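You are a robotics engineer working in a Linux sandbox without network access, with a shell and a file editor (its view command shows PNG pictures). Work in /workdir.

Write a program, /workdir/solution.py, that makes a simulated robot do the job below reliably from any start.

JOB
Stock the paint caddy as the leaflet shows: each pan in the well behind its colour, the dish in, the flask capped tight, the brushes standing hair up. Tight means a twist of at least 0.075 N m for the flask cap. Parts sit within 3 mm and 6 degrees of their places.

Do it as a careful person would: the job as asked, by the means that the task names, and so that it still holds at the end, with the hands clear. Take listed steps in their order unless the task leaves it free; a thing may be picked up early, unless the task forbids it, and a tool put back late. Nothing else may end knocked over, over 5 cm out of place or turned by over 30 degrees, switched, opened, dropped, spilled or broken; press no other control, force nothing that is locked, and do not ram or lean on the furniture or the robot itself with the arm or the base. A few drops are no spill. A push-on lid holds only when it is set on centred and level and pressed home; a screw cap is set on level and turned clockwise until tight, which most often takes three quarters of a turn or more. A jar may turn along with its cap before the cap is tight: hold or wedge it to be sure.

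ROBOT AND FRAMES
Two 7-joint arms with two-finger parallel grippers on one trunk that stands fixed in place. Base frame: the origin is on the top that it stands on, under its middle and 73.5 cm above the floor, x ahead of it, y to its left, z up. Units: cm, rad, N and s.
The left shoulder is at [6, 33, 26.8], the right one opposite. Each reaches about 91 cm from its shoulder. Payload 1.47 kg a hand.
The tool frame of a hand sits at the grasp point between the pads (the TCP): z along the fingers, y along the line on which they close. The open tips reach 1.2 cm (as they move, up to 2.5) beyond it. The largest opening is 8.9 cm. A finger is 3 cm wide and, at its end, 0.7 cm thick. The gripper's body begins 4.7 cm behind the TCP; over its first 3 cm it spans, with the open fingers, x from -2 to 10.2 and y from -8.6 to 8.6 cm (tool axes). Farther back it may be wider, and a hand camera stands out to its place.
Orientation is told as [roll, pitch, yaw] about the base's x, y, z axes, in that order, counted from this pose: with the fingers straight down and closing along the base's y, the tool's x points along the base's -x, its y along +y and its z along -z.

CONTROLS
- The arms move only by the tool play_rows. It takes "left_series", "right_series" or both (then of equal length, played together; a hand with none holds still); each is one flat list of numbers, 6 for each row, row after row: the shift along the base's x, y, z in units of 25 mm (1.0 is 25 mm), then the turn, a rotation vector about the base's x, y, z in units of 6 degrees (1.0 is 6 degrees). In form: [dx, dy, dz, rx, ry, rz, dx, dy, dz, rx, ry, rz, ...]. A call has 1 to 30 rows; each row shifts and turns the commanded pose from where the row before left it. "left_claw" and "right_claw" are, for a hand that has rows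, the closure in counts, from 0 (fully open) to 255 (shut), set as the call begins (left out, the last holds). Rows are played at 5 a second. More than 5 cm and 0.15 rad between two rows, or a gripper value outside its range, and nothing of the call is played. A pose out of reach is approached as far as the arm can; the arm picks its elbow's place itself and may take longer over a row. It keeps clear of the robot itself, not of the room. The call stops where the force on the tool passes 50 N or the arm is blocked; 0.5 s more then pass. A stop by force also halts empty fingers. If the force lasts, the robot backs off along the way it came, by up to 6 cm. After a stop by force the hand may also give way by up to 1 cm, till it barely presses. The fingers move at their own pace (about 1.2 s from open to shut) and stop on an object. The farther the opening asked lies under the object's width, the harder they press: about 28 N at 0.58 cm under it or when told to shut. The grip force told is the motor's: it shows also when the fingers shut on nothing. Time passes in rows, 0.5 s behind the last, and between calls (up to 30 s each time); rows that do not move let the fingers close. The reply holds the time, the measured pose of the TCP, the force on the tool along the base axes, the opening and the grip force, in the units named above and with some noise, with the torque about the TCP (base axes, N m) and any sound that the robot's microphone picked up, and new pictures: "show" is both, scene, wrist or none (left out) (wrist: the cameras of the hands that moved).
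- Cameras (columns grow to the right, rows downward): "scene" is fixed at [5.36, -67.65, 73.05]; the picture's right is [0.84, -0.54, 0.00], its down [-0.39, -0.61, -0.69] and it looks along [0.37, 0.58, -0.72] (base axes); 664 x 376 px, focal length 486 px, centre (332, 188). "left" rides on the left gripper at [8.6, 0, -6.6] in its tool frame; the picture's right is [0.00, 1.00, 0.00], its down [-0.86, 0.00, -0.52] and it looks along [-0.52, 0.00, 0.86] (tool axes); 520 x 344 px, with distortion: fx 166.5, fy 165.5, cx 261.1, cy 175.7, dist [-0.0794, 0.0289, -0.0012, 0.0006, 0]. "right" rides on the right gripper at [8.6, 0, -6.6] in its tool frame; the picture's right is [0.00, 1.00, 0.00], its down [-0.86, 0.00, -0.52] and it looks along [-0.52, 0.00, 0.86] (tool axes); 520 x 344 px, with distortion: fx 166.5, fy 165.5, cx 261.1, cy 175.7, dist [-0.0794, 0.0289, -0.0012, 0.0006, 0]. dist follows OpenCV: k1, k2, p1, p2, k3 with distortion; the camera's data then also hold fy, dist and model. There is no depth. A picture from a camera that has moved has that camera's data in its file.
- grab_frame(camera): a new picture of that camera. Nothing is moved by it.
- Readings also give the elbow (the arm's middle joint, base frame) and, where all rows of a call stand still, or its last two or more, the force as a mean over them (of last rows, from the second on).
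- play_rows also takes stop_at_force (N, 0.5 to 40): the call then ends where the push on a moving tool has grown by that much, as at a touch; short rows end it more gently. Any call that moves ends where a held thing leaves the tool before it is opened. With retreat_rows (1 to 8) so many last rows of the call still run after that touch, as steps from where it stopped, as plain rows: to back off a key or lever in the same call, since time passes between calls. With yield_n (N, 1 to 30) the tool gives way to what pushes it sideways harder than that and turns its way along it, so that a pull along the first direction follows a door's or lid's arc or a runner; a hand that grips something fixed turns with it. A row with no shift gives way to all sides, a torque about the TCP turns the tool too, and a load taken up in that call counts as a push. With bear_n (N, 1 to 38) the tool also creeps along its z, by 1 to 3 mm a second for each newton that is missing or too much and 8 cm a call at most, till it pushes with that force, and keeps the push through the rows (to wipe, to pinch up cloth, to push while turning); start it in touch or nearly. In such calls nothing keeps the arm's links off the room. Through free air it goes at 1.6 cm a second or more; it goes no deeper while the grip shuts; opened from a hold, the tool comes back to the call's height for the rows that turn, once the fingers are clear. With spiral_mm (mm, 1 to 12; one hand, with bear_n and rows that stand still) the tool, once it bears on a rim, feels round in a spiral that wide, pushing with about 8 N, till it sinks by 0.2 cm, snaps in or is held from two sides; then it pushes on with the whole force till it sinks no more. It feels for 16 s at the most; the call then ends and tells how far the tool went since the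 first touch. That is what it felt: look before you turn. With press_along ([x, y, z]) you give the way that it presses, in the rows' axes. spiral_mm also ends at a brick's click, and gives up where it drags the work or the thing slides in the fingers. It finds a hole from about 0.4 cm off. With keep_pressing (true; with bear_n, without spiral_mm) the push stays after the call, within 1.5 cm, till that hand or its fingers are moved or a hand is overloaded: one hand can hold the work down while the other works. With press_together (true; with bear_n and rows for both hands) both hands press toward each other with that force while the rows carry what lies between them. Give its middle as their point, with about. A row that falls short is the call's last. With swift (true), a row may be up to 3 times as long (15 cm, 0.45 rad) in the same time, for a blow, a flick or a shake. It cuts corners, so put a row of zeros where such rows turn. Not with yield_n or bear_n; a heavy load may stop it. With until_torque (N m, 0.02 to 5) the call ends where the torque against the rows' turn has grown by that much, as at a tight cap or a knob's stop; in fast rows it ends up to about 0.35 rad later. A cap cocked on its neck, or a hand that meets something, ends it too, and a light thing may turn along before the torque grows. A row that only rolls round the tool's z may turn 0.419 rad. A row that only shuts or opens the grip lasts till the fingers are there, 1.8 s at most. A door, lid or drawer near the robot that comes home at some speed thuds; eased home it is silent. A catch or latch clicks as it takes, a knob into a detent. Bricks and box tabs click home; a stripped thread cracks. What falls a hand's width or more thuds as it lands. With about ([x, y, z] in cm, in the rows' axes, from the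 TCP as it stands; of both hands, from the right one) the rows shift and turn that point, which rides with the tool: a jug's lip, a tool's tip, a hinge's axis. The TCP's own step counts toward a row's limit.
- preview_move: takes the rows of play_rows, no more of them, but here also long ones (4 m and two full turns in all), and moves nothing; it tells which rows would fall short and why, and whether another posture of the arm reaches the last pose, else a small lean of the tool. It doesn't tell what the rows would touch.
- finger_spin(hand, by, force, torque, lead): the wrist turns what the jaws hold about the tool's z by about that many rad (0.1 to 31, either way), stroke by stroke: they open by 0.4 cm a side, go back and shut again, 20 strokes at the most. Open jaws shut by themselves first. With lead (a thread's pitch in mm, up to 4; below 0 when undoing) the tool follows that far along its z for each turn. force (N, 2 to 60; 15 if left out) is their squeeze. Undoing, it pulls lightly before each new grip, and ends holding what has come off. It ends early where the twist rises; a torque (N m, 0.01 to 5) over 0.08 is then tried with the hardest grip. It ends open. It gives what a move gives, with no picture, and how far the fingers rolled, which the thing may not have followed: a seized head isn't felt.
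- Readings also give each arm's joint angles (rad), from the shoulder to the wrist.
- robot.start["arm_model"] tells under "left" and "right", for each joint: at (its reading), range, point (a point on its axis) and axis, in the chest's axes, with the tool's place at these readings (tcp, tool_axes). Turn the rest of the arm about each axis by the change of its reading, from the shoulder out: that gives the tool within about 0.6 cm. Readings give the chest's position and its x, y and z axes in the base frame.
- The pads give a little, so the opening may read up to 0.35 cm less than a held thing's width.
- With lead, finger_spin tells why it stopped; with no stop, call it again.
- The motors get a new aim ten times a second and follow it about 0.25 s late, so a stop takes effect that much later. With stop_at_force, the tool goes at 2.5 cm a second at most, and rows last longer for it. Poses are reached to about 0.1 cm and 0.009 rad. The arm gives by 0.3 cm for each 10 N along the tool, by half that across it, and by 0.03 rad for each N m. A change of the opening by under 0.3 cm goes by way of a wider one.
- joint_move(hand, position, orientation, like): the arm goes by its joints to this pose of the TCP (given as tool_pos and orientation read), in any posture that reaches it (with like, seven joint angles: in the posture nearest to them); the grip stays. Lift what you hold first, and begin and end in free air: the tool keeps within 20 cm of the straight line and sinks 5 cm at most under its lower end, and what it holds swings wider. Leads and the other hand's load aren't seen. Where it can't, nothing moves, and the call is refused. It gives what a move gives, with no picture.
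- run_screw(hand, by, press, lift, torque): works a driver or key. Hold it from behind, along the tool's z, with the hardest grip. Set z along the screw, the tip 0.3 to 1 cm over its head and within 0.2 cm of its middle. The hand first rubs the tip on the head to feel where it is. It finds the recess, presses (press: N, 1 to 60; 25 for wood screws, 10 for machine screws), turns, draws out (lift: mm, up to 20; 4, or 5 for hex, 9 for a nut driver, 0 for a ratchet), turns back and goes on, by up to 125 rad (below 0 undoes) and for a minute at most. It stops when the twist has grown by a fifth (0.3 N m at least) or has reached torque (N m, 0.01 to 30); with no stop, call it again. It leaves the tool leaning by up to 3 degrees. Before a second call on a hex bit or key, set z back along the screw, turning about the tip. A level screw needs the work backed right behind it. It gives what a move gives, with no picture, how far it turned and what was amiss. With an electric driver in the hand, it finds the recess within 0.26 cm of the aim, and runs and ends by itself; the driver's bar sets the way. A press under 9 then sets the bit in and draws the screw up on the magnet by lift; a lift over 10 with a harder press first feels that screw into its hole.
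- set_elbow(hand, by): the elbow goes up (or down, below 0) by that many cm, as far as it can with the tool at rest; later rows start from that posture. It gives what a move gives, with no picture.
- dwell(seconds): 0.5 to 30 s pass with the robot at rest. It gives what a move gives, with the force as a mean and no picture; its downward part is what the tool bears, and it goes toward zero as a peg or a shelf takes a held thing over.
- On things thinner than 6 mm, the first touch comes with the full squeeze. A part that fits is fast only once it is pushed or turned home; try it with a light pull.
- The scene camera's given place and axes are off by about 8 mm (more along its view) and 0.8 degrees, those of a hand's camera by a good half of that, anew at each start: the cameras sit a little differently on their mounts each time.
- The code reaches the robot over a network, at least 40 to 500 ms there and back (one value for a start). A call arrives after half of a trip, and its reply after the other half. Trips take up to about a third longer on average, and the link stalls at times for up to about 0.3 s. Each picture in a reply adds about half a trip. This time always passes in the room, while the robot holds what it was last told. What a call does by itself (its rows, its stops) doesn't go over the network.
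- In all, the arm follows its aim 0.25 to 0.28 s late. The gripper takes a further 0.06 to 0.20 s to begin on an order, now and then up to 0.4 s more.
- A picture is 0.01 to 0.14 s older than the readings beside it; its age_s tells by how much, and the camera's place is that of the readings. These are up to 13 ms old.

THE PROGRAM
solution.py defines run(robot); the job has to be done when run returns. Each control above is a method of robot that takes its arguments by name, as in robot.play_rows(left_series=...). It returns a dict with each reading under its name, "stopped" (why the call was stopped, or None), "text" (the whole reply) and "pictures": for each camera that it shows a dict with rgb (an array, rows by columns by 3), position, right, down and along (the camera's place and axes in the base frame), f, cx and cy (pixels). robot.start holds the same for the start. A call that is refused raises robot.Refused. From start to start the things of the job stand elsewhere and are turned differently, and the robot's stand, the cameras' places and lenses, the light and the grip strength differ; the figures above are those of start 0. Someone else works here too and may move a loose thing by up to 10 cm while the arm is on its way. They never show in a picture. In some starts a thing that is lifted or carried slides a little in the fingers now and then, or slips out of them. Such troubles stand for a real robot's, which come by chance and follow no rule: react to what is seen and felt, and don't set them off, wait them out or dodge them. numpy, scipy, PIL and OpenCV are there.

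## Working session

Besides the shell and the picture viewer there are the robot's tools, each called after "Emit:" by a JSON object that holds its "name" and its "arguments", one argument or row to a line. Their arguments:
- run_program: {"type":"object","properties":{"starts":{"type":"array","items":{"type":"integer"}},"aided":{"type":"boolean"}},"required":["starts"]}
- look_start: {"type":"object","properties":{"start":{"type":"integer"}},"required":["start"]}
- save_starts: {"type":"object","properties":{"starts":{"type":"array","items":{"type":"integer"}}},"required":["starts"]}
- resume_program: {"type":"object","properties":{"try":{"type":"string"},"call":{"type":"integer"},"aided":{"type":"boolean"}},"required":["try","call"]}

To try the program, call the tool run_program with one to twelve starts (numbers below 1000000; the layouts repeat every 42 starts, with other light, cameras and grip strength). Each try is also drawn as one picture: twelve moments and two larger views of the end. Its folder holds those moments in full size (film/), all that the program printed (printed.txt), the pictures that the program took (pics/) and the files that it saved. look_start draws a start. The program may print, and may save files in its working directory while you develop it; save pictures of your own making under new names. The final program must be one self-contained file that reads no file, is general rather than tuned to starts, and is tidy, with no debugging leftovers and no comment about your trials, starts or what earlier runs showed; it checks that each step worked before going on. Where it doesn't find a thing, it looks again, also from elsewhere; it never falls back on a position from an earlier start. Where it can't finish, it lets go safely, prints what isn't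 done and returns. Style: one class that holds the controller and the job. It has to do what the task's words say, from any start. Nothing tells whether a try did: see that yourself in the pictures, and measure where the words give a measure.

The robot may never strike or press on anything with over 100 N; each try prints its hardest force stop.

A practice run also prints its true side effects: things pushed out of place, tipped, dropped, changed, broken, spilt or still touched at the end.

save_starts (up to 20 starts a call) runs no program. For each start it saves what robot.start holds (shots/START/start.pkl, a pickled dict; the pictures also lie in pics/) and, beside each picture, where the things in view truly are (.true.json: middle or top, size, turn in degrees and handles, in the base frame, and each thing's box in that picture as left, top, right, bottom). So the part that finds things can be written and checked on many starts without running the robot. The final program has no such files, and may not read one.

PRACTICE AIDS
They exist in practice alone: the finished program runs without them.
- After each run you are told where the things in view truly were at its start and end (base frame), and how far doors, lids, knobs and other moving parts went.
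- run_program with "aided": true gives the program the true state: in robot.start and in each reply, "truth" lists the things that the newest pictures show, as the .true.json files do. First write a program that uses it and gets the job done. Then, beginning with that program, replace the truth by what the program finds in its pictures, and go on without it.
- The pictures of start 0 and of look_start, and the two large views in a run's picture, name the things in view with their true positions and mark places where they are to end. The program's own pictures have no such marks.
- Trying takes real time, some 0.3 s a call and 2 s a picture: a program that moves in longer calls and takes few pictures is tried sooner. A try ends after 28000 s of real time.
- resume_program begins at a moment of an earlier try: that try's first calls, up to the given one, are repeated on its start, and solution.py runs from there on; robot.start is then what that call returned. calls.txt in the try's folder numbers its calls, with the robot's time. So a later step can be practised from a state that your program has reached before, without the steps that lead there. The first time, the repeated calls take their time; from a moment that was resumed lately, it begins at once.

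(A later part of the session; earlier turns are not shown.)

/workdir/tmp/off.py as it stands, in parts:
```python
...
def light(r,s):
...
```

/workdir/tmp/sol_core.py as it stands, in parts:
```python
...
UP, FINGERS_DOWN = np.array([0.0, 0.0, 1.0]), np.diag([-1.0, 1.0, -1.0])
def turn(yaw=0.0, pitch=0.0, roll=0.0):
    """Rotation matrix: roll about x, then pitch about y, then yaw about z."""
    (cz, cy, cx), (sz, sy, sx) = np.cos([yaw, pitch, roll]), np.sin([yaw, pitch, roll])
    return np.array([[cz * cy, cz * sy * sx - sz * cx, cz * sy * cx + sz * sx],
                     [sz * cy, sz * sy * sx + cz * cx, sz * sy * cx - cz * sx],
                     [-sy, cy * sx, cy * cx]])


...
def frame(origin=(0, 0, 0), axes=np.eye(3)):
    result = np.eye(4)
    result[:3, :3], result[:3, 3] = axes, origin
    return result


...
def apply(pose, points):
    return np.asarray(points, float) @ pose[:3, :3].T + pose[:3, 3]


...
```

```bash
cd /workdir/runs; for d in 020_start88 021_start140 021_start143 021_start148 023_start155 023_start162 023_start150 023_start157 021_start144 021_start139; do echo "== $d"; awk '/PLAN red brush/{f=1} f{print} /placed red brush/{if(f)exit}' $d/printed.txt | sed 's/array(//g' | cut -c1-190; done
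```

```text
== 020_start88
[469 966s] PLAN red brush ('left', [34.5 , -0.75,  3.6 , -0.5 ,  3.81]), 0.7, 2.1, '') dt 0.5
[474 982s]   again red brush ok 1 [32.47  9.31  1.66] d [-0.1  -0.02] sc 0.57 miss 0.24 [([32.4, 9.2, 1.7], -95.0, 90)]
[477 986s]   hold A [ 0.12 -0.02] 0.2 deg sc 0.52 ('true-est', [-0.04,  0.08,  0.11]), 90)
[481 998s]   hold B [0.04 0.05] -0.3 deg sc 0.53 ('true-est', [ 0.04, -0.03, -0.02]), 0)
[483 1003s]   lower True err [ 0.01 -0.03 -0.04] pitch 1.07  he force on the tool changed by as muc
[487 1007s]   placed red brush True 1 sc 0.26 miss 0.76 seat [29.95 -1.65  8.6 ] [([29.8, -1.8, 8.6], -155.0, 2)]
== 021_start140
[394 692s] PLAN red brush ('left', [29.47, -0.52,  3.68, -0.5 ,  3.7 ]), 0.7, 2.1, '') dt 0.6
[399 706s]   again red brush ok 1 [32.8  18.37  1.74] d [-0.08  0.09] sc 0.55 miss 0.20 [([32.8, 18.3, 1.8], -88.0, 90)]
[402 710s]   hold A [-0.05 -0.05] 0.4 deg sc 0.55 ('true-est', [ 0.11,  0.05, -0.08]), 90)
[407 721s]   hold B [0.01 0.05] -0.1 deg sc 0.51 ('true-est', [-0.04,  0.09, -0.08]), 0)
[409 726s]   lower True err [ 0.04 -0.08  0.05] pitch 1.07  he force on the tool changed by as muc
[413 729s]   placed red brush True 1 sc 0.41 miss 0.25 seat [31.58  7.54  8.6 ] [([31.4, 7.6, 8.6], -94.0, 2)]
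== 021_start143
[435 776s] PLAN red brush ('left', [25.55, -0.56,  3.69, -0.5 ,  3.86]), 0.7, 2.1, '') dt 0.6
[440 790s]   again red brush ok 1 [28.84 19.58  1.75] d [-0.12 -0.06] sc 0.52 miss 0.18 [([28.9, 19.6, 1.8], -81.0, 90)]
[443 794s]   hold A [-0.19 -0.05] 0.4 deg sc 0.55 ('true-est', [ 0.11, -0.  , -0.12]), 90)
[448 805s]   hold B [0.01 0.24] -0.1 deg sc 0.49 ('true-est', [-0.27, -0.07, -0.34]), 1)
[451 812s]   lower True err [ 0.02 -0.08  0.35] pitch 1.07 PRESS 
[455 816s]   placed red brush True 1 sc 0.23 miss 0.31 seat [31.31  8.09  8.6 ] [([31.6, 7.9, 8.6], -98.0, 2)]
== 021_start148
[459 1024s] PLAN red brush ('left', [24.31, -0.58,  3.78, -0.5 ,  3.8 ]), 0.7, 2.1, '') dt 0.5
[464 1040s]   again red brush ok 1 [27.81 19.79  1.84] d [0.15 0.1 ] sc 0.51 miss 0.21 [([27.7, 19.8, 1.8], -86.0, 90)]
[467 1045s]   hold A [-0.08  0.03] -0.2 deg sc 0.49 ('true-est', [ 0.15,  0.02, -0.14]), 90)
[471 1057s]   hold B [ 0.02 -0.04] -0.2 deg sc 0.53 ('true-est', [-0.14, -0.03, -0.16]), 0)
[473 1063s]   lower True err [0.04 0.   0.15] pitch 1.08  he force on the tool changed by as muc
[477 1068s]   placed red brush True 1 sc 0.34 miss 0.36 seat [29.52  6.98  8.6 ] [([29.7, 7.3, 8.6], -164.0, 3)]
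== 023_start155
[452 869s] PLAN red brush ('left', [20.76, -0.78,  3.71, -0.5 ,  4.46]), 0.7, 2.1, '') dt 0.5
[458 884s]   again red brush ok 1 [21.95 19.11  1.77] d [0.04 0.02] sc 0.53 miss 0.17 [([21.9, 19.0, 1.7], -59.0, 90)]
[461 888s]   hold A [-0.05 -0.04] 0.4 deg sc 0.55 ('true-est', [ 0.15,  0.04, -0.11]), 90)
[466 900s]   hold B [-0.02 -0.01] 0.2 deg sc 0.51 ('true-est', [-0.08,  0.08, -0.17]), 0)
[468 905s]   lower True err [-0.03  0.03  0.13] pitch 1.06  he force on the tool changed by as muc
[472 908s]   placed red brush True 1 sc 0.41 miss 0.32 seat [28.74  5.39  8.6 ] [([29.0, 5.2, 8.6], -102.0, 3)]
== 023_start162
[423 840s] PLAN red brush ('left', [30.22, -0.47,  3.73, -0.5 ,  3.62]), 0.7, 2.1, '') dt 0.5
[428 855s]   again red brush ok 1 [34.43 19.42  1.79] d [0.08 0.03] sc 0.52 miss 0.19 [([34.3, 19.4, 1.8], -90.0, 90)]
[431 860s]   hold A [-0.09 -0.01] 0.1 deg sc 0.44 ('true-est', [ 0.3 ,  0.03, -0.01]), 90)
[435 871s]   hold B [-0.02 -0.06] 0.2 deg sc 0.45 ('true-est', [-0.05, -0.01, -0.19]), 0)
[437 876s]   lower True err [0.03 0.01 0.15] pitch 1.07  he force on the tool changed by as muc
[441 880s]   placed red brush True 1 sc 0.29 miss 0.74 seat [31.6  7.6  8.6] [([31.9, 7.8, 8.6], -169.0, 2)]
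== 023_start150
[407 730s] PLAN red brush ('left', [32.13, -0.41,  3.61, -0.5 ,  3.55]), 0.7, 2.1, '') dt 0.4
[412 742s]   again red brush ok 1 [36.83 20.25  1.68] d [0.01 0.06] sc 0.55 miss 0.20 [([36.9, 20.2, 1.7], -90.0, 90)]
[415 746s]   hold A [ 0.06 -0.04] 0.4 deg sc 0.56 ('true-est', [-0.12,  0.1 , -0.03]), 90)
[419 756s]   hold B [ 0.05 -0.05] -0.4 deg sc 0.48 ('true-est', [ 0.  , -0.07,  0.07]), 0)
[422 762s]   lower True err [ 0.03  0.01 -0.15] pitch 1.07 PRESS 
[426 766s]   placed red brush True 1 sc 0.55 miss 0.28 seat [34.5   6.86  8.6 ] [([34.5, 6.9, 8.6], -162.0, 0)]
== 023_start157
[425 768s] PLAN red brush ('left', [30.76, -0.52,  3.72, -0.5 ,  3.78]), 0.7, 2.1, '') dt 0.5
[430 781s]   again red brush ok 1 [34.09 17.96  1.78] d [0.04 0.06] sc 0.53 miss 0.16 [([34.0, 18.0, 1.8], -83.0, 90)]
[433 785s]   hold A [-0.08  0.01] -0.1 deg sc 0.58 ('true-est', [ 0.25, -0.01, -0.12]), 90)
[437 796s]   hold B [-0.04 -0.04] 0.3 deg sc 0.53 ('true-est', [-0.03,  0.02, -0.12]), 0)
[439 801s]   lower True err [0.04 0.02 0.17] pitch 1.07  he force on the tool changed by as muc
[443 804s]   placed red brush True 1 sc 0.66 miss 0.27 seat [33.28  6.33  8.6 ] [([33.3, 6.4, 8.6], -165.0, 0)]
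== 021_start144
[397 821s] PLAN red brush ('left', [29.37, -0.52,  3.67, -0.5 ,  3.83]), 0.7, 2.1, '') dt 0.6
[402 836s]   again red brush ok 1 [32.76 18.71  1.74] d [-0.11  0.07] sc 0.50 miss 0.16 [([32.7, 18.7, 1.8], -80.0, 90)]
[405 841s]   hold A [-0.04 -0.04] 0.4 deg sc 0.57 ('true-est', [ 0.11, -0.03,  0.04]), 90)
[409 852s]   hold B [-0.01 -0.01] 0.1 deg sc 0.53 ('true-est', [-0.  ,  0.06, -0.1 ]), 0)
[409 852s]   caddy True ([27.54, -4.07,  0.  ]), -90.2)
[411 858s]   lower True err [ 0.02 -0.06  0.04] pitch 1.06  he force on the tool changed by as muc
[415 862s]   placed red brush True 1 sc 0.66 miss 0.28 seat [33.28  6.41  8.6 ] [([33.3, 6.5, 8.6], -165.0, 0)]
== 021_start139
[403 722s] PLAN red brush ('left', [33.44, -0.43,  3.62, -0.5 ,  3.33]), 0.7, 2.1, '') dt 0.5
[408 735s]   again red brush ok 1 [37.72 18.86  1.68] d [-0.02  0.1 ] sc 0.53 miss 0.15 [([37.7, 18.9, 1.8], -104.0, 90)]
[411 739s]   hold A [ 0.12 -0.06] 0.5 deg sc 0.54 ('true-est', [-0.11, -0.1 ,  0.1 ]), 90)
[415 749s]   hold B [0.04 0.06] -0.3 deg sc 0.52 ('true-est', [0.03, 0.  , 0.05]), 1)
[417 754s]   lower True err [-0.01 -0.01 -0.11] pitch 1.07  he force on the tool changed by as muc
[421 758s]   placed red brush True 1 sc 0.62 miss 0.27 seat [29.56  7.42  8.6 ] [([29.5, 7.5, 8.6], -161.0, 0)]
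```

```bash
cd /workdir && cat src/12_robot.py src/20_vision.py
```

```text
# ---------------------------------------------------------------- the robot

HANDS = ("right", "left")
CAMERA_ON_TOOL = frame((8.63, 0, -6.6), turn(0, -0.5425) @ turn(np.pi / 2))
FULL_OPENING, OPENING_PER_COUNT = 8.89, 0.0349
# An arm's column, and the wider zone around its foot that the robot keeps its hands out of.
COLUMN = solid([(circle(6.5), 9, "sharp"), (circle(6.5), 32, "sharp")],
               [(circle(6.6), 0, "sharp"), (circle(8.6), 9, "sharp")], spacing=2.0)
POLE = solid(block(circle(5.8), 0, 5), block(circle(4.5), 5, 32), spacing=2.0)
TRANSIT_HEIGHTS, ABOVE_BRUSHES, BESIDE_COLUMN = {"right": 11.0, "left": 19.0}, 21.0, 13.0

# Stances about an arm's own base: radius, bearing, z, pitch and yaw counted from the bearing.
PARKS = {"right": (32, -0.95, 28, 0, 2.0), "left": (30, 0.0, 27, 0, 1.6)}
SURVEYS = {"right": [(29, bearing, 16, 0.45, 0.8) for bearing in (-1.05, -0.45, 0.15, 0.75)]
           + [(42, bearing, 16, 0.4, 1.5) for bearing in (1.0, 0.55, 0.05, -0.45)],
           "left": [(44, -1.0, 19, 0.45, 1.0), (42, -0.5, 19, 0.4, 1.5), (33, -0.4, 19, 0.45, 0.8),
                    (42, 0, 19, 0.4, 1.5)]}
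# Stances about a point: how far outward and across from it, z, pitch and yaw.
ROUND_VIEWS = [(3, -6, 14, 0, 4.8), (0, 0, 13, 0, 3.3), (1, 6, 12, 0.4, 1.7), (5, 0, 12, 0.45, 0.7)]


def tip_reach(opening):
    """How far the finger tips stand beyond the TCP; they swing forward as they close."""
    return np.sqrt(5.5 ** 2 - (opening / 2 - 0.9) ** 2) - 3.0


@functools.lru_cache(maxsize=None)
def hand_shape(opening):
    """The hand in the tool's frame; its last two pieces lie behind its camera."""
    def piece(*levels):
        return [(outline(np.ptp(xs) / 2, np.ptp(ys) / 2) + (np.mean(xs), np.mean(ys)), z, "sharp")
                for xs, ys, z in levels]

    tip, gap, wide, pieces = tip_reach(opening), opening / 2, (-1.55, 1.55), []
    for side in (-1, 1):
        end, finger, heel, knuckle = side * np.array([(gap, gap + 0.75), (gap, gap + 1.2), (gap, gap + 1.6),
                                                      (min(gap, 1.5), gap + 4.6)])
        pieces += [piece((wide, end, tip - 1.0), (wide, end, tip)),
                   piece((wide, finger, tip - 4.0), (wide, finger, tip - 1.0)),
                   piece((wide, knuckle, tip - 7.5), (wide, heel, tip - 4.0))]
    return solid(*pieces, piece(((-2.1, 2.1), (-5.8, 5.8), -7.5), ((-2.1, 2.1), (-5.3, 5.3), -4.4)),
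                 piece(((2.0, 11.0), (-2.4, 2.4), -9.5), ((7.0, 10.3), (-2.4, 2.4), -5.6)),
                 piece(((-5.0, 5.0), (-5.0, 5.0), -30.0), ((-3.0, 3.0), (-5.5, 5.5), -7.5)), spacing=0.8)


def grasp_stance(point, pitch, yaw, width, lead):
    """The stance with its lowest finger corner level with the point and the tips' middle lead beyond it."""
    reach = tip_reach(width)
    offset = (reach * np.sin(pitch) - lead, 0, reach * np.cos(pitch) + 1.5 * abs(np.sin(pitch)))
    return np.r_[point + turn(yaw) @ offset, pitch, yaw]


def arm_chain(arm, angles):
    """The tool's pose at these joint angles, and how each joint moves and turns it."""
    pose, points, axes = arm.chest, [], []
    for point, axis, change in zip(arm.points, arm.axes, angles - arm.angles):
        points.append(apply(pose, point))
        axes.append(pose[:3, :3] @ axis)
        pose = pose @ frame(point, spun(axis * change)) @ frame(-point)
    pose = pose @ arm.tool
    return pose, np.hstack([np.cross(axes, pose[:3, 3] - points), axes]).T


def upright_posture(arm, stance):
    """Joint angles that reach a stance with the elbow straight up, and the least play that they leave a joint."""
    bearing, target = heading(stance[:2] - arm.base), tool_frame(stance)
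    angles = np.array([arm.side * bearing, -0.1, 0, 2.3, 0, 1.0, arm.side * wrap(np.pi + bearing - stance[4])])
    for _ in range(30):
        pose, effect = arm_chain(arm, angles)
        miss = np.r_[(target - pose)[:3, 3] / 25, spin_of(target[:3, :3] @ pose[:3, :3].T)]
        if length(miss) < 0.004:
            angles[6] = wrap(angles[6])
            low, high = arm.limits.T
            return angles, min(*angles - low, *high - angles, angles[3] - 0.7, angles[5] - 0.15)
        effect[:3], effect[:, 2] = effect[:3] / 25, 0
        step = effect.T @ np.linalg.solve(effect @ effect.T + 1e-3 * np.eye(6), miss)
        angles += step * min(1, 0.3 / abs(step).max())
    return angles, -1.0


# ---------------------------------------------------------------- pictures

EDGE_SCALE = 32000


def project(view, points):
    """Pixel places of points; those behind the camera or far beside it land outside the picture."""
    local = (points - view.pose[:3, 3]) @ view.pose[:3, :3]
    depth = np.maximum(local[..., 2], 1e-3)
    x, y = np.clip(local[..., 0] / depth, -4, 4), np.clip(local[..., 1] / depth, -4, 4)
    k1, k2, p1, p2, k3 = view.dist
    square = x * x + y * y
    gain = 1 + square * (k1 + square * (k2 + square * k3))
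    bent = np.stack([x * gain + 2 * p1 * x * y + p2 * (square + 2 * x * x),
                     y * gain + 2 * p2 * x * y + p1 * (square + 2 * y * y)], -1)
    return bent * view.focal + view.centre


def sample(image, pixels):
    """Interpolated values of an image at an array of pixel places; zero outside."""
    flat = np.clip(pixels.reshape(-1, 2), -9, 9999).astype(np.float32)
    padded = np.pad(flat, ((0, 1024 - len(flat) % 1024), (0, 0))).reshape(-1, 1024, 2)
    values = cv2.remap(image, padded, None, cv2.INTER_LINEAR)
    return np.float32(values.reshape(-1, *image.shape[2:])[:len(flat)].reshape(pixels.shape[:-1] + image.shape[2:]))


def is_free(view, pixels):
    """Which of the pixel places lie in the picture and off the hand."""
    return sample(view.free, pixels) > 230


def plane_patch(view, pose, half_x, half_y, step):
    """The picture laid flat on a patch of a frame's xy plane (rows along y), and where it is valid."""
    x, y = np.meshgrid(*(np.arange(-round(half / step), round(half / step) + 1) * step for half in (half_x, half_y)))
    pixels = project(view, apply(pose, np.dstack([x, y, 0 * x])))
    return sample(view.rgb, pixels), is_free(view, pixels)


def tint(rgb):
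    """Hue and saturation of colours as two numbers that do not depend on brightness."""
    level = np.log(np.asarray(rgb, np.float32) + 12)
    return np.stack([level[..., 0] - level[..., 2], level[..., 1] - (level[..., 0] + level[..., 2]) / 2], -1)


def table_colour(view):
    """The table's colour in a view: the commonest greyish one in front of the robot."""
    patch, valid = plane_patch(view, frame((28, -5, 0)), 20, 32, 0.7)
    colours = patch[valid & (length(tint(patch) - tint(TABLE_RGB)) < 0.22)]
    return np.median(colours, 0) if len(colours) > 50 else TABLE_RGB


def colour_traits(rgb, table):
    """A colour's tint and brightness, counted from the table's."""
    return np.r_[tint(rgb) - tint(table), 0.6 * np.log((np.mean(rgb) + 12) / (np.mean(table) + 12))]


def colour_gap(traits, rgb):
    """How far the traits that were seen are from those of a colour, which glare may have washed out."""
    return min(length(traits - colour_traits(np.add(rgb, glare), TABLE_RGB + glare / 2)) for glare in (-15, 0, 15, 35))


def make_view(picture, mount, opening):
    """A hand camera's picture with its corrected pose, its edge strengths and the hand masked out."""
    axes = Rotation.from_matrix(np.array([picture[key] for key in ("right", "down", "along")]).T).as_matrix()
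    view = SimpleNamespace(told=frame(picture["position"], axes), rgb=np.ascontiguousarray(picture["rgb"]),
                           focal=np.array([picture["f"], picture.get("fy", picture["f"])]),
                           centre=np.array([picture["cx"], picture["cy"]]),
                           dist=np.array(picture.get("dist", np.zeros(5)), float))
    view.tool = view.told @ inverse(CAMERA_ON_TOOL)
    remount(view, mount)
    fine = cv2.resize(np.log(np.float32(view.rgb) + 25), None, fx=2, fy=2, interpolation=cv2.INTER_CUBIC)
    fine = cv2.GaussianBlur(fine, (0, 0), 0.8)
    across, down = (cv2.Sobel(fine, cv2.CV_32F, dx, 1 - dx, scale=0.25) for dx in (1, 0))
    tensor = np.dstack([(a * b).mean(2) for a, b in ((across, across), (across, down), (down, down))])
    view.edges = np.int16(np.round(EDGE_SCALE * tensor / np.maximum(tensor.max(2, keepdims=True), 1)))
    view.free = np.zeros(view.rgb.shape[:2], np.uint8)
    view.free[3:-3, 3:-3] = 255
    hand = hand_shape(round(opening, 1))
    view.screens = placed_hulls(hand, view.tool)[:-2]
    for piece in hand.piece_corners[:-2]:
        corners = cv2.convexHull(project(view, apply(view.tool, piece)).astype(np.float32))
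        cv2.fillConvexPoly(view.free, np.round(corners).astype(np.int32), 0)
    view.table = table_colour(view)
    return view


def remount(view, mount):
    view.pose = view.told @ frame(mount[:3], spun(mount[3:]))


def edge_tensor(view, pixels):
    """Products of the colour gradient's two parts at the pixel places."""
    return sample(view.edges, 2 * pixels + 0.5) / EDGE_SCALE


def edge_strength(tensor, normals):
    """Size of the colour gradient along the normals, and across them."""
    nx, ny = normals[..., 0], normals[..., 1]
    square = tensor[..., 0] * nx * nx + 2 * tensor[..., 1] * nx * ny + tensor[..., 2] * ny * ny
    return np.sqrt(np.maximum(square, 0)), np.sqrt(np.maximum(tensor[..., 0] + tensor[..., 2] - square, 0))


def in_sight(view, points, screens=()):
    """Which of the points lie in the picture and behind neither the hand nor one of the screens."""
    pixels = project(view, points)
    shown = ((pixels > 3) & (pixels < np.subtract(view.free.shape[::-1], 4))).all(1)
    for hull in (*view.screens, *screens):
        shown[shown] = ~hidden_by(hull, points[shown], view.pose[:3, 3])
    return shown


def visible_edges(view, shape, pose, screens=()):
    """Edge points of a shape that the view shows, and their normals in the picture."""
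    eye = apply(inverse(pose), view.pose[:3, 3])
    front_a, front_b = (((eye - shape.points) * face).sum(1) > 0 for face in (shape.face_a, shape.face_b))
    index = np.flatnonzero(np.where(shape.soft, front_a ^ front_b, front_a | front_b))
    for number, hull in enumerate(shape.hulls):
        index = index[(shape.piece[index] == number) | ~hidden_by(hull, shape.points[index], eye)]
    index = index[in_sight(view, apply(pose, shape.points[index]), screens)]
    start, end = (project(view, apply(pose, shape.points[index] + by * shape.along[index])) for by in (0, 0.02))
    return shape.points[index], unit(end - start)[:, ::-1] * (1, -1)


def edge_match(tensor, normals):
    """Near 1 where the picture has a clean edge across the normal, near 0 where it has none."""
    along, across = edge_strength(tensor, normals)
    return (along - across) / (along + across + 0.035)


def shape_score(views, shape, pose, screens=()):
    """How well a shape's edges lie on edges of the pictures."""
    matches = [np.zeros(4)]
    for view in views:
        points, normals = visible_edges(view, shape, pose, screens)
        matches.append(edge_match(edge_tensor(view, project(view, apply(pose, points))), normals))
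    return float(np.concatenate(matches).mean())


def score_gain(views, shape, pose, other_pose, screens=()):
    return shape_score(views, shape, pose, screens) - shape_score(views, shape, other_pose, screens)


def shift_grid(reach, step):
    """Level shifts of up to reach each way."""
    steps = np.arange(-round(reach / step), round(reach / step) + 1) * step
    return np.array([(x, y, 0) for x in steps for y in steps])


def scan_shape(views, shape, poses, shifts, screens=(), toll=0.0):
    """The best of all the poses, each tried at all the shifts; each cm away from the first pose costs the toll."""
    best = (-np.inf, poses[0])
    for pose in poses:
        total, count = np.zeros(len(shifts)), 8
        for view in views:
            points, normals = visible_edges(view, shape, pose, screens)
            total += edge_match(edge_tensor(view, project(view, apply(pose, points) + shifts[:, None])), normals).sum(1)
            count += len(points)
        scores = total / count - toll * (length(shifts) + distance(shape, pose, poses[0]))
        if scores.max() > best[0]:
            best = (scores.max(), frame(shifts[scores.argmax()]) @ pose)
    return best[1]


def fit_shape(views, shape, pose_of, spreads, screens=()):
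    """Slide a shape's edges onto those of the pictures.

    pose_of turns values into a pose; they start at zero and are believed to within their spreads.
    Returns the values that fit best.
    """
    spreads = np.array(spreads, float)
    values = np.zeros(len(spreads))
    for reach in (2.0, 1.5, 1.0, 1.0):
        pose, offsets = pose_of(values), np.arange(-reach, reach + 0.01, 0.25)
        others = [pose_of(values + 1e-3 * change) for change in np.eye(len(values))]
        slopes, gaps, weights = [np.zeros((0, len(values)))], [np.zeros(0)], [np.zeros(0)]
        for view in views:
            points, normals = visible_edges(view, shape, pose, screens)
            pixels, rows = project(view, apply(pose, points)), np.arange(len(points))
            tensor = edge_tensor(view, pixels[:, None] + offsets[:, None] * normals[:, None])
            profile, _ = edge_strength(tensor, normals[:, None])
            crest = (profile[:, 1:-1] >= profile[:, :-2]) & (profile[:, 1:-1] > profile[:, 2:])
            peak = (crest * profile[:, 1:-1] * np.exp(-(offsets[1:-1] / reach) ** 2)).argmax(1)
            before, top, after = (profile[rows, peak + i] for i in range(3))
            shift = np.clip(0.5 * (before - after) / np.minimum(before - 2 * top + after, -1e-9), -1, 1)
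            gaps.append(offsets[peak + 1] + 0.25 * shift)
            weights.append(crest[rows, peak] * top ** 2 / (top ** 2 + 0.05 ** 2))
            slopes.append(np.stack([((project(view, apply(other, points)) - pixels) * normals).sum(1) / 1e-3
                                    for other in others], 1))
        slope, gap, weight, step = np.vstack(slopes), np.concatenate(gaps), np.concatenate(weights), 0 * values
        for _ in range(5):
            trust = weight / (1 + ((gap - slope @ step) / (0.4 * reach)) ** 2)
            step = np.linalg.solve(slope.T * trust @ slope + np.diag(spreads ** -2),
                                   slope.T * trust @ gap - values / spreads ** 2)
        values = values + step
    return values
```

```bash
cd /workdir/tmp && cat > b1.py <<'E'
"red brush: readings around its release"
from r1 import *
np.set_printoptions(suppress=True,precision=2,linewidth=220)
for a in sys.argv[1:]:
    r,s=a.split('_'); L,E,m,G=light(r,s)
    pl=[e for e in E if e[1]=='placed' and e[2]=='red brush']
    if not pl: continue
    n,seat=pl[0][0],pl[0][3]; h=[e for e in E if e[1]=='hold' and e[0]<n][-1]
    def tool(o):
        ro,p,y=o['left_orientation']; return frame(o['left_tool_pos'],turn(y,p,ro)@FINGERS_DOWN)
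    def T(o,key): return [t for t in o.get('truth') or [] if t['name'].endswith(key)]
    t0=tool(L[n-2][2]); cl=t0[:3,1]; ac=np.cross(cl,UP); ac*=np.sign(ac@t0[:3,2]); A=np.array([ac,cl,UP])
    tr=T(L[n][2],'red brush')[0]; cd=T(L[n][2],'caddy')
    print('==',a,'tilt',tr['tilt'],'middle-seat (fwd,closing)',(A@(np.array(tr['centre'])-apply(seat,8*UP)))[:2])
    for i in range(h[0],n):
        k,o=L[i][1],L[i][2]
        if 'left_tool_pos' not in o: continue
        t=tool(o); b=t@h[4]
        print('   ',i,{x:y for x,y in k.items() if 'series' not in x},'foot',A@(b[:3,3]-seat[:3,3]),'lean deg',np.degrees(A@b[:3,2])[:2],'F',A@o['left_wrist_force'],'M',A@o['left_moment'],'w',o['left_gripper_width'],o['left_grip_force'])
E
python3 b1.py 016_47 021_140 021_143 021_148 023_155 023_162 023_150 023_157 021_144 021_139 023_159 023_161 2>&1 | cut -c1-220
```

```text
== 016_47 tilt 4 middle-seat (fwd,closing) [-0.26  0.37]
    500 {'stop_at_force': 10} foot [ 0.03 -0.01  2.47] lean deg [ 0.21 -2.11] F [-0.03  0.58  0.1 ] M [ 0.04 -0.04  0.  ] w 0.69 23.9
    501 {'stop_at_force': 3} foot [-0.06 -0.04  1.8 ] lean deg [ 0.26 -2.11] F [0.08 0.77 0.3 ] M [-0.03  0.02  0.  ] w 0.69 23.6
    502 {'bear_n': 8, 'press_along': [0, 0, -1]} foot [-0.05 -0.09  1.79] lean deg [-0.2  -1.83] F [-1.51  2.65  9.2 ] M [-0.16  0.19 -0.09] w 0.69 23.6
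    503 {'bear_n': 8, 'press_along': [0, 0, -1], 'spiral_mm': 4} foot [-0.46 -0.07 -0.47] lean deg [0.88 0.  ] F [ 0.47 -0.6   2.3 ] M [-0.02 -0.03  0.  ] w 0.69 23.7
    504 {'left_claw': 226} foot [-0.47 -0.06 -0.48] lean deg [0.88 0.  ] F [-0.3  -0.07 -0.5 ] M [-0.01  0.    0.03] w 0.99 0.2
    505 {'left_claw': 212} foot [-0.47 -0.06 -0.48] lean deg [0.88 0.  ] F [-0.   0.4 -1.1] M [-0.06  0.01 -0.01] w 1.48 0.0
    506 {} foot [-3.6   0.13  0.94] lean deg [ 1.06 -1.81] F [-1.14 -0.24 -1.2 ] M [ 0.   -0.02  0.03] w 1.48 0.1
== 021_140 tilt 2 middle-seat (fwd,closing) [-0.19  0.01]
    408 {'stop_at_force': 10} foot [-0.06  0.02  2.76] lean deg [-0.05  0.06] F [ 1.28  0.26 -0.8 ] M [0.03 0.02 0.  ] w 0.66 27.8
    409 {'stop_at_force': 3} foot [0.07 0.09 0.05] lean deg [-0.05 -0.  ] F [-0.47  0.18 -0.6 ] M [-0.01  0.03 -0.05] w 0.66 27.8
    410 {'left_claw': 227} foot [0.07 0.07 0.05] lean deg [-0.05 -0.  ] F [-1.04  0.08  0.1 ] M [ 0.01  0.01 -0.01] w 0.99 0.0
    411 {'left_claw': 212} foot [0.07 0.08 0.04] lean deg [-0.05 -0.  ] F [-0.32  0.55 -1.2 ] M [ 0.05  0.01 -0.01] w 1.48 0.0
    412 {} foot [-3.11  0.12  1.82] lean deg [-0.05  0.06] F [ 0.17 -0.39  0.6 ] M [-0.04  0.03 -0.01] w 1.48 0.1
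== 021_143 tilt 2 middle-seat (fwd,closing) [0.34 0.05]
    449 {'stop_at_force': 10} foot [ 0.12 -0.07  2.61] lean deg [ 0.12 -0.08] F [ 0.01 -0.98  0.  ] M [ 0.03 -0.01 -0.01] w 0.68 27.4
    450 {'stop_at_force': 3} foot [0.04 0.01 0.37] lean deg [ 0.23 -0.08] F [ 0.55 -0.24  0.3 ] M [-0.01 -0.01  0.02] w 0.68 27.6
    451 {'bear_n': 8, 'press_along': [0, 0, -1]} foot [0.11 0.03 0.36] lean deg [-0.17 -0.  ] F [-2.52 -1.54  9.9 ] M [0.09 0.08 0.08] w 0.68 27.6
    452 {'left_claw': 226} foot [0.09 0.03 0.37] lean deg [-0.17 -0.  ] F [-0.47  0.42  0.8 ] M [ 0.03  0.02 -0.03] w 1.0 0.1
    453 {'left_claw': 212} foot [0.09 0.03 0.36] lean deg [-0.17 -0.  ] F [-0.21  0.53 -0.5 ] M [-0.04  0.01  0.02] w 1.52 0.1
    454 {} foot [-3.12 -0.07  1.68] lean deg [-0.17  0.06] F [ 0.25  0.33 -0.4 ] M [0.01 0.05 0.01] w 1.52 0.2
== 021_148 tilt 3 middle-seat (fwd,closing) [-0.32 -0.19]
    472 {'stop_at_force': 10} foot [-0.1   0.04  2.63] lean deg [ 0.2  -0.46] F [-0.4   0.09 -0.5 ] M [-0.03 -0.    0.01] w 0.69 27.8
    473 {'stop_at_force': 3} foot [-0.   -0.07  0.15] lean deg [ 0.03 -0.  ] F [0.5  0.11 0.5 ] M [ 0.04 -0.02  0.  ] w 0.69 27.1
    474 {'left_claw': 226} foot [-0.   -0.07  0.14] lean deg [ 0.03 -0.  ] F [-0.2   0.09  0.  ] M [ 0.01  0.02 -0.04] w 1.01 0.0
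    475 {'left_claw': 212} foot [-0.   -0.07  0.14] lean deg [ 0.03 -0.  ] F [0.29 0.4  1.5 ] M [0.01 0.   0.02] w 1.47 0.1
    476 {} foot [-3.04  0.1   1.72] lean deg [ 0.2  -0.41] F [0.18 0.71 0.  ] M [0.04 0.02 0.02] w 1.47 0.0
== 023_155 tilt 3 middle-seat (fwd,closing) [0.32 0.05]
    467 {'stop_at_force': 10} foot [0.11 0.01 2.72] lean deg [-0.3   0.34] F [ 0.48 -0.37 -0.4 ] M [-0.02  0.03 -0.01] w 0.66 27.2
    468 {'stop_at_force': 3} foot [0.05 0.   0.14] lean deg [-0.3  -0.08] F [ 0.4 -0.1  1.1] M [0.02 0.01 0.  ] w 0.66 27.4
    469 {'left_claw': 227} foot [ 0.   -0.01  0.13] lean deg [0.16 0.  ] F [-0.94  0.16  0.9 ] M [-0.02  0.03 -0.01] w 1.02 0.0
    470 {'left_claw': 212} foot [ 0.   -0.01  0.13] lean deg [0.16 0.  ] F [0.99 0.15 0.1 ] M [ 0.03 -0.01  0.02] w 1.46 0.1
    471 {} foot [-3.06 -0.07  1.81] lean deg [-0.01  0.45] F [ 0.15  0.71 -0.3 ] M [0.02 0.01 0.  ] w 1.46 0.1
== 023_162 tilt 2 middle-seat (fwd,closing) [-0.22 -0.28]
    436 {'stop_at_force': 10} foot [-0.05  0.11  2.67] lean deg [ 0.06 -0.22] F [-0.05 -0.7   0.  ] M [-0.   -0.02  0.  ] w 0.71 27.9
    437 {'stop_at_force': 3} foot [-0.02 -0.02  0.15] lean deg [0.06 0.  ] F [-0.22 -0.29  0.2 ] M [ 0.03  0.04 -0.01] w 0.71 27.7
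    438 {'left_claw': 225} foot [-0.02 -0.    0.14] lean deg [0.06 0.  ] F [ 1.09 -0.17 -0.3 ] M [-0.01  0.04 -0.01] w 1.06 0.1
    439 {'left_claw': 211} foot [-0.02 -0.    0.14] lean deg [0.06 0.  ] F [0.32 0.28 0.7 ] M [-0.01  0.    0.02] w 1.48 0.0
    440 {} foot [-3.14  0.08  1.88] lean deg [ 0.06 -0.03] F [-0.25  0.72  0.3 ] M [ 0.01 -0.01  0.  ] w 1.48 0.1
== 023_150 tilt 0 middle-seat (fwd,closing) [-0.04  0.  ]
    420 {'stop_at_force': 10} foot [ 0.14 -0.05  2.74] lean deg [-0.17  0.16] F [ 0.8  -0.06  1.  ] M [-0.04  0.01  0.03] w 0.67 27.5
    421 {'stop_at_force': 3} foot [ 0.04 -0.01  1.41] lean deg [-0.51  0.46] F [0.09 0.3  0.  ] M [ 0.02  0.03 -0.02] w 0.67 27.0
    422 {'bear_n': 8, 'press_along': [0, 0, -1]} foot [ 0.04 -0.02 -0.13] lean deg [-0.4 -0. ] F [1.09 0.16 8.8 ] M [-0.04  0.15  0.01] w 0.67 27.8
    423 {'left_claw': 226} foot [ 0.04 -0.01 -0.14] lean deg [-0.45 -0.  ] F [-0.49 -0.22  0.3 ] M [ 0.01  0.01 -0.01] w 1.0 0.1
    424 {'left_claw': 212} foot [ 0.04 -0.02 -0.13] lean deg [-0.45 -0.  ] F [ 0.02 -0.4   0.7 ] M [-0.05 -0.    0.01] w 1.44 0.1
    425 {} foot [-3.17  0.22  1.15] lean deg [ 0.12 -0.25] F [ 0.16  1.01 -0.5 ] M [-0.    0.03  0.  ] w 1.44 0.0
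== 023_157 tilt 0 middle-seat (fwd,closing) [-0.07 -0.02]
    438 {'stop_at_force': 10} foot [ 0.   -0.04  2.7 ] lean deg [ 0.09 -0.06] F [0.8 0.4 0. ] M [-0.02  0.02  0.02] w 0.68 26.5
    439 {'stop_at_force': 3} foot [-0.04 -0.04  0.16] lean deg [0.21 0.  ] F [-0.1 -0.2  0.5] M [-0.01 -0.01  0.01] w 0.68 26.8
    440 {'left_claw': 226} foot [-0.02 -0.02  0.15] lean deg [0.09 0.  ] F [0.  0.4 0.1] M [-0.02  0.02  0.  ] w 0.98 0.1
    441 {'left_claw': 212} foot [-0.03 -0.02  0.15] lean deg [0.21 0.  ] F [0.2 0.2 0.1] M [ 0.01 -0.01  0.02] w 1.47 0.0
    442 {} foot [-3.09 -0.    1.81] lean deg [ 0.21 -0.  ] F [ 0.5  0.1 -0.2] M [-0.02  0.01  0.01] w 1.47 0.1
== 021_144 tilt 0 middle-seat (fwd,closing) [-0.09 -0.02]
    410 {'stop_at_force': 10} foot [-0.03  0.05  2.72] lean deg [0.01 0.  ] F [ 0.  -0.   0.4] M [-0.01  0.02 -0.02] w 0.69 23.6
    411 {'stop_at_force': 3} foot [ 0.05 -0.03  0.04] lean deg [ 0.01 -0.  ] F [ 0.6 -0.   0.2] M [ 0.01  0.02 -0.01] w 0.69 23.5
    412 {'left_claw': 226} foot [ 0.05 -0.03  0.04] lean deg [ 0.01 -0.  ] F [ 1.1 -0.  -0.8] M [-0.03  0.01 -0.02] w 0.99 0.0
    413 {'left_claw': 212} foot [ 0.05 -0.03  0.03] lean deg [ 0.01 -0.  ] F [-0.6  0.   0.7] M [ 0.01 -0.    0.01] w 1.49 0.0
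    414 {} foot [-2.97  0.08  1.72] lean deg [-0.22 -0.3 ] F [0.3 0.2 0. ] M [0.01 0.03 0.01] w 1.49 0.1
== 021_139 tilt 0 middle-seat (fwd,closing) [-0.08  0.06]
    416 {'stop_at_force': 10} foot [-0.05 -0.02  2.72] lean deg [ 0.13 -0.08] F [ 0.61 -0.29 -0.7 ] M [0.02 0.02 0.02] w 0.68 27.7
    417 {'stop_at_force': 3} foot [ 0.01  0.02 -0.11] lean deg [-0.04  0.  ] F [-0.18 -0.7   1.  ] M [-0.    0.01 -0.02] w 0.68 27.9
    418 {'left_claw': 226} foot [ 0.    0.03 -0.12] lean deg [0.07 0.  ] F [-0.08 -0.7   0.1 ] M [-0.    0.03  0.04] w 1.0 0.1
    419 {'left_claw': 212} foot [ 0.    0.03 -0.12] lean deg [0.07 0.  ] F [0.8  0.02 0.  ] M [ 0.03 -0.01  0.  ] w 1.47 0.1
    420 {} foot [-3.1   0.04  1.59] lean deg [0.07 0.06] F [-0.29 -0.41 -0.1 ] M [-0.    0.02  0.08] w 1.47 0.0
== 023_159 tilt 0 middle-seat (fwd,closing) [-0.1   0.06]
    433 {'stop_at_force': 10} foot [0.07 0.09 2.65] lean deg [ 0. -0.] F [-0.11  0.3   0.7 ] M [ 0.   -0.01  0.  ] w 0.69 27.9
    434 {'stop_at_force': 3} foot [-0.08  0.03  0.23] lean deg [0.   0.08] F [-0.39 -0.51  0.1 ] M [0.01 0.   0.01] w 0.69 27.5
    435 {'left_claw': 226} foot [-0.09  0.04  0.23] lean deg [ 0. -0.] F [ 0.9  -0.18  1.  ] M [0.01 0.01 0.03] w 0.99 0.0
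    436 {'left_claw': 212} foot [-0.09  0.04  0.23] lean deg [ 0. -0.] F [-0.18 -0.81 -0.5 ] M [ 0.01 -0.02 -0.02] w 1.46 0.2
    437 {} foot [-3.27  0.02  1.9 ] lean deg [0.   0.03] F [ 0.59  0.61 -0.3 ] M [-0.01  0.03 -0.02] w 1.46 0.2
== 023_161 tilt 0 middle-seat (fwd,closing) [-0.06  0.04]
    440 {'stop_at_force': 10} foot [ 0.04 -0.01  2.62] lean deg [0.19 0.03] F [-0.6 -0.1 -0.2] M [ 0.02  0.04 -0.01] w 0.67 27.3
    441 {'stop_at_force': 3} foot [0.1  0.01 1.85] lean deg [0.19 0.03] F [-0.9  -0.29 -0.3 ] M [-0.   -0.03 -0.02] w 0.67 27.3
    442 {'bear_n': 8, 'press_along': [0, 0, -1]} foot [ 0.08  0.03 -0.06] lean deg [-0.1 -0. ] F [-3.58  2.94  8.5 ] M [-0.1  -0.03 -0.04] w 0.67 27.0
    443 {'left_claw': 226} foot [ 0.05  0.01 -0.05] lean deg [-0.1 -0. ] F [ 0.   0.1 -0.3] M [ 0.01 -0.01  0.02] w 0.95 0.1
    444 {'left_claw': 212} foot [ 0.05  0.01 -0.05] lean deg [-0.1 -0. ] F [-0.5  0.5  0.1] M [-0.   -0.01 -0.02] w 1.47 0.1
    445 {} foot [-2.95  0.24  1.18] lean deg [-0.1   0.03] F [-1.   -0.19 -0.7 ] M [-0.01  0.03  0.02] w 1.47 0.2
```

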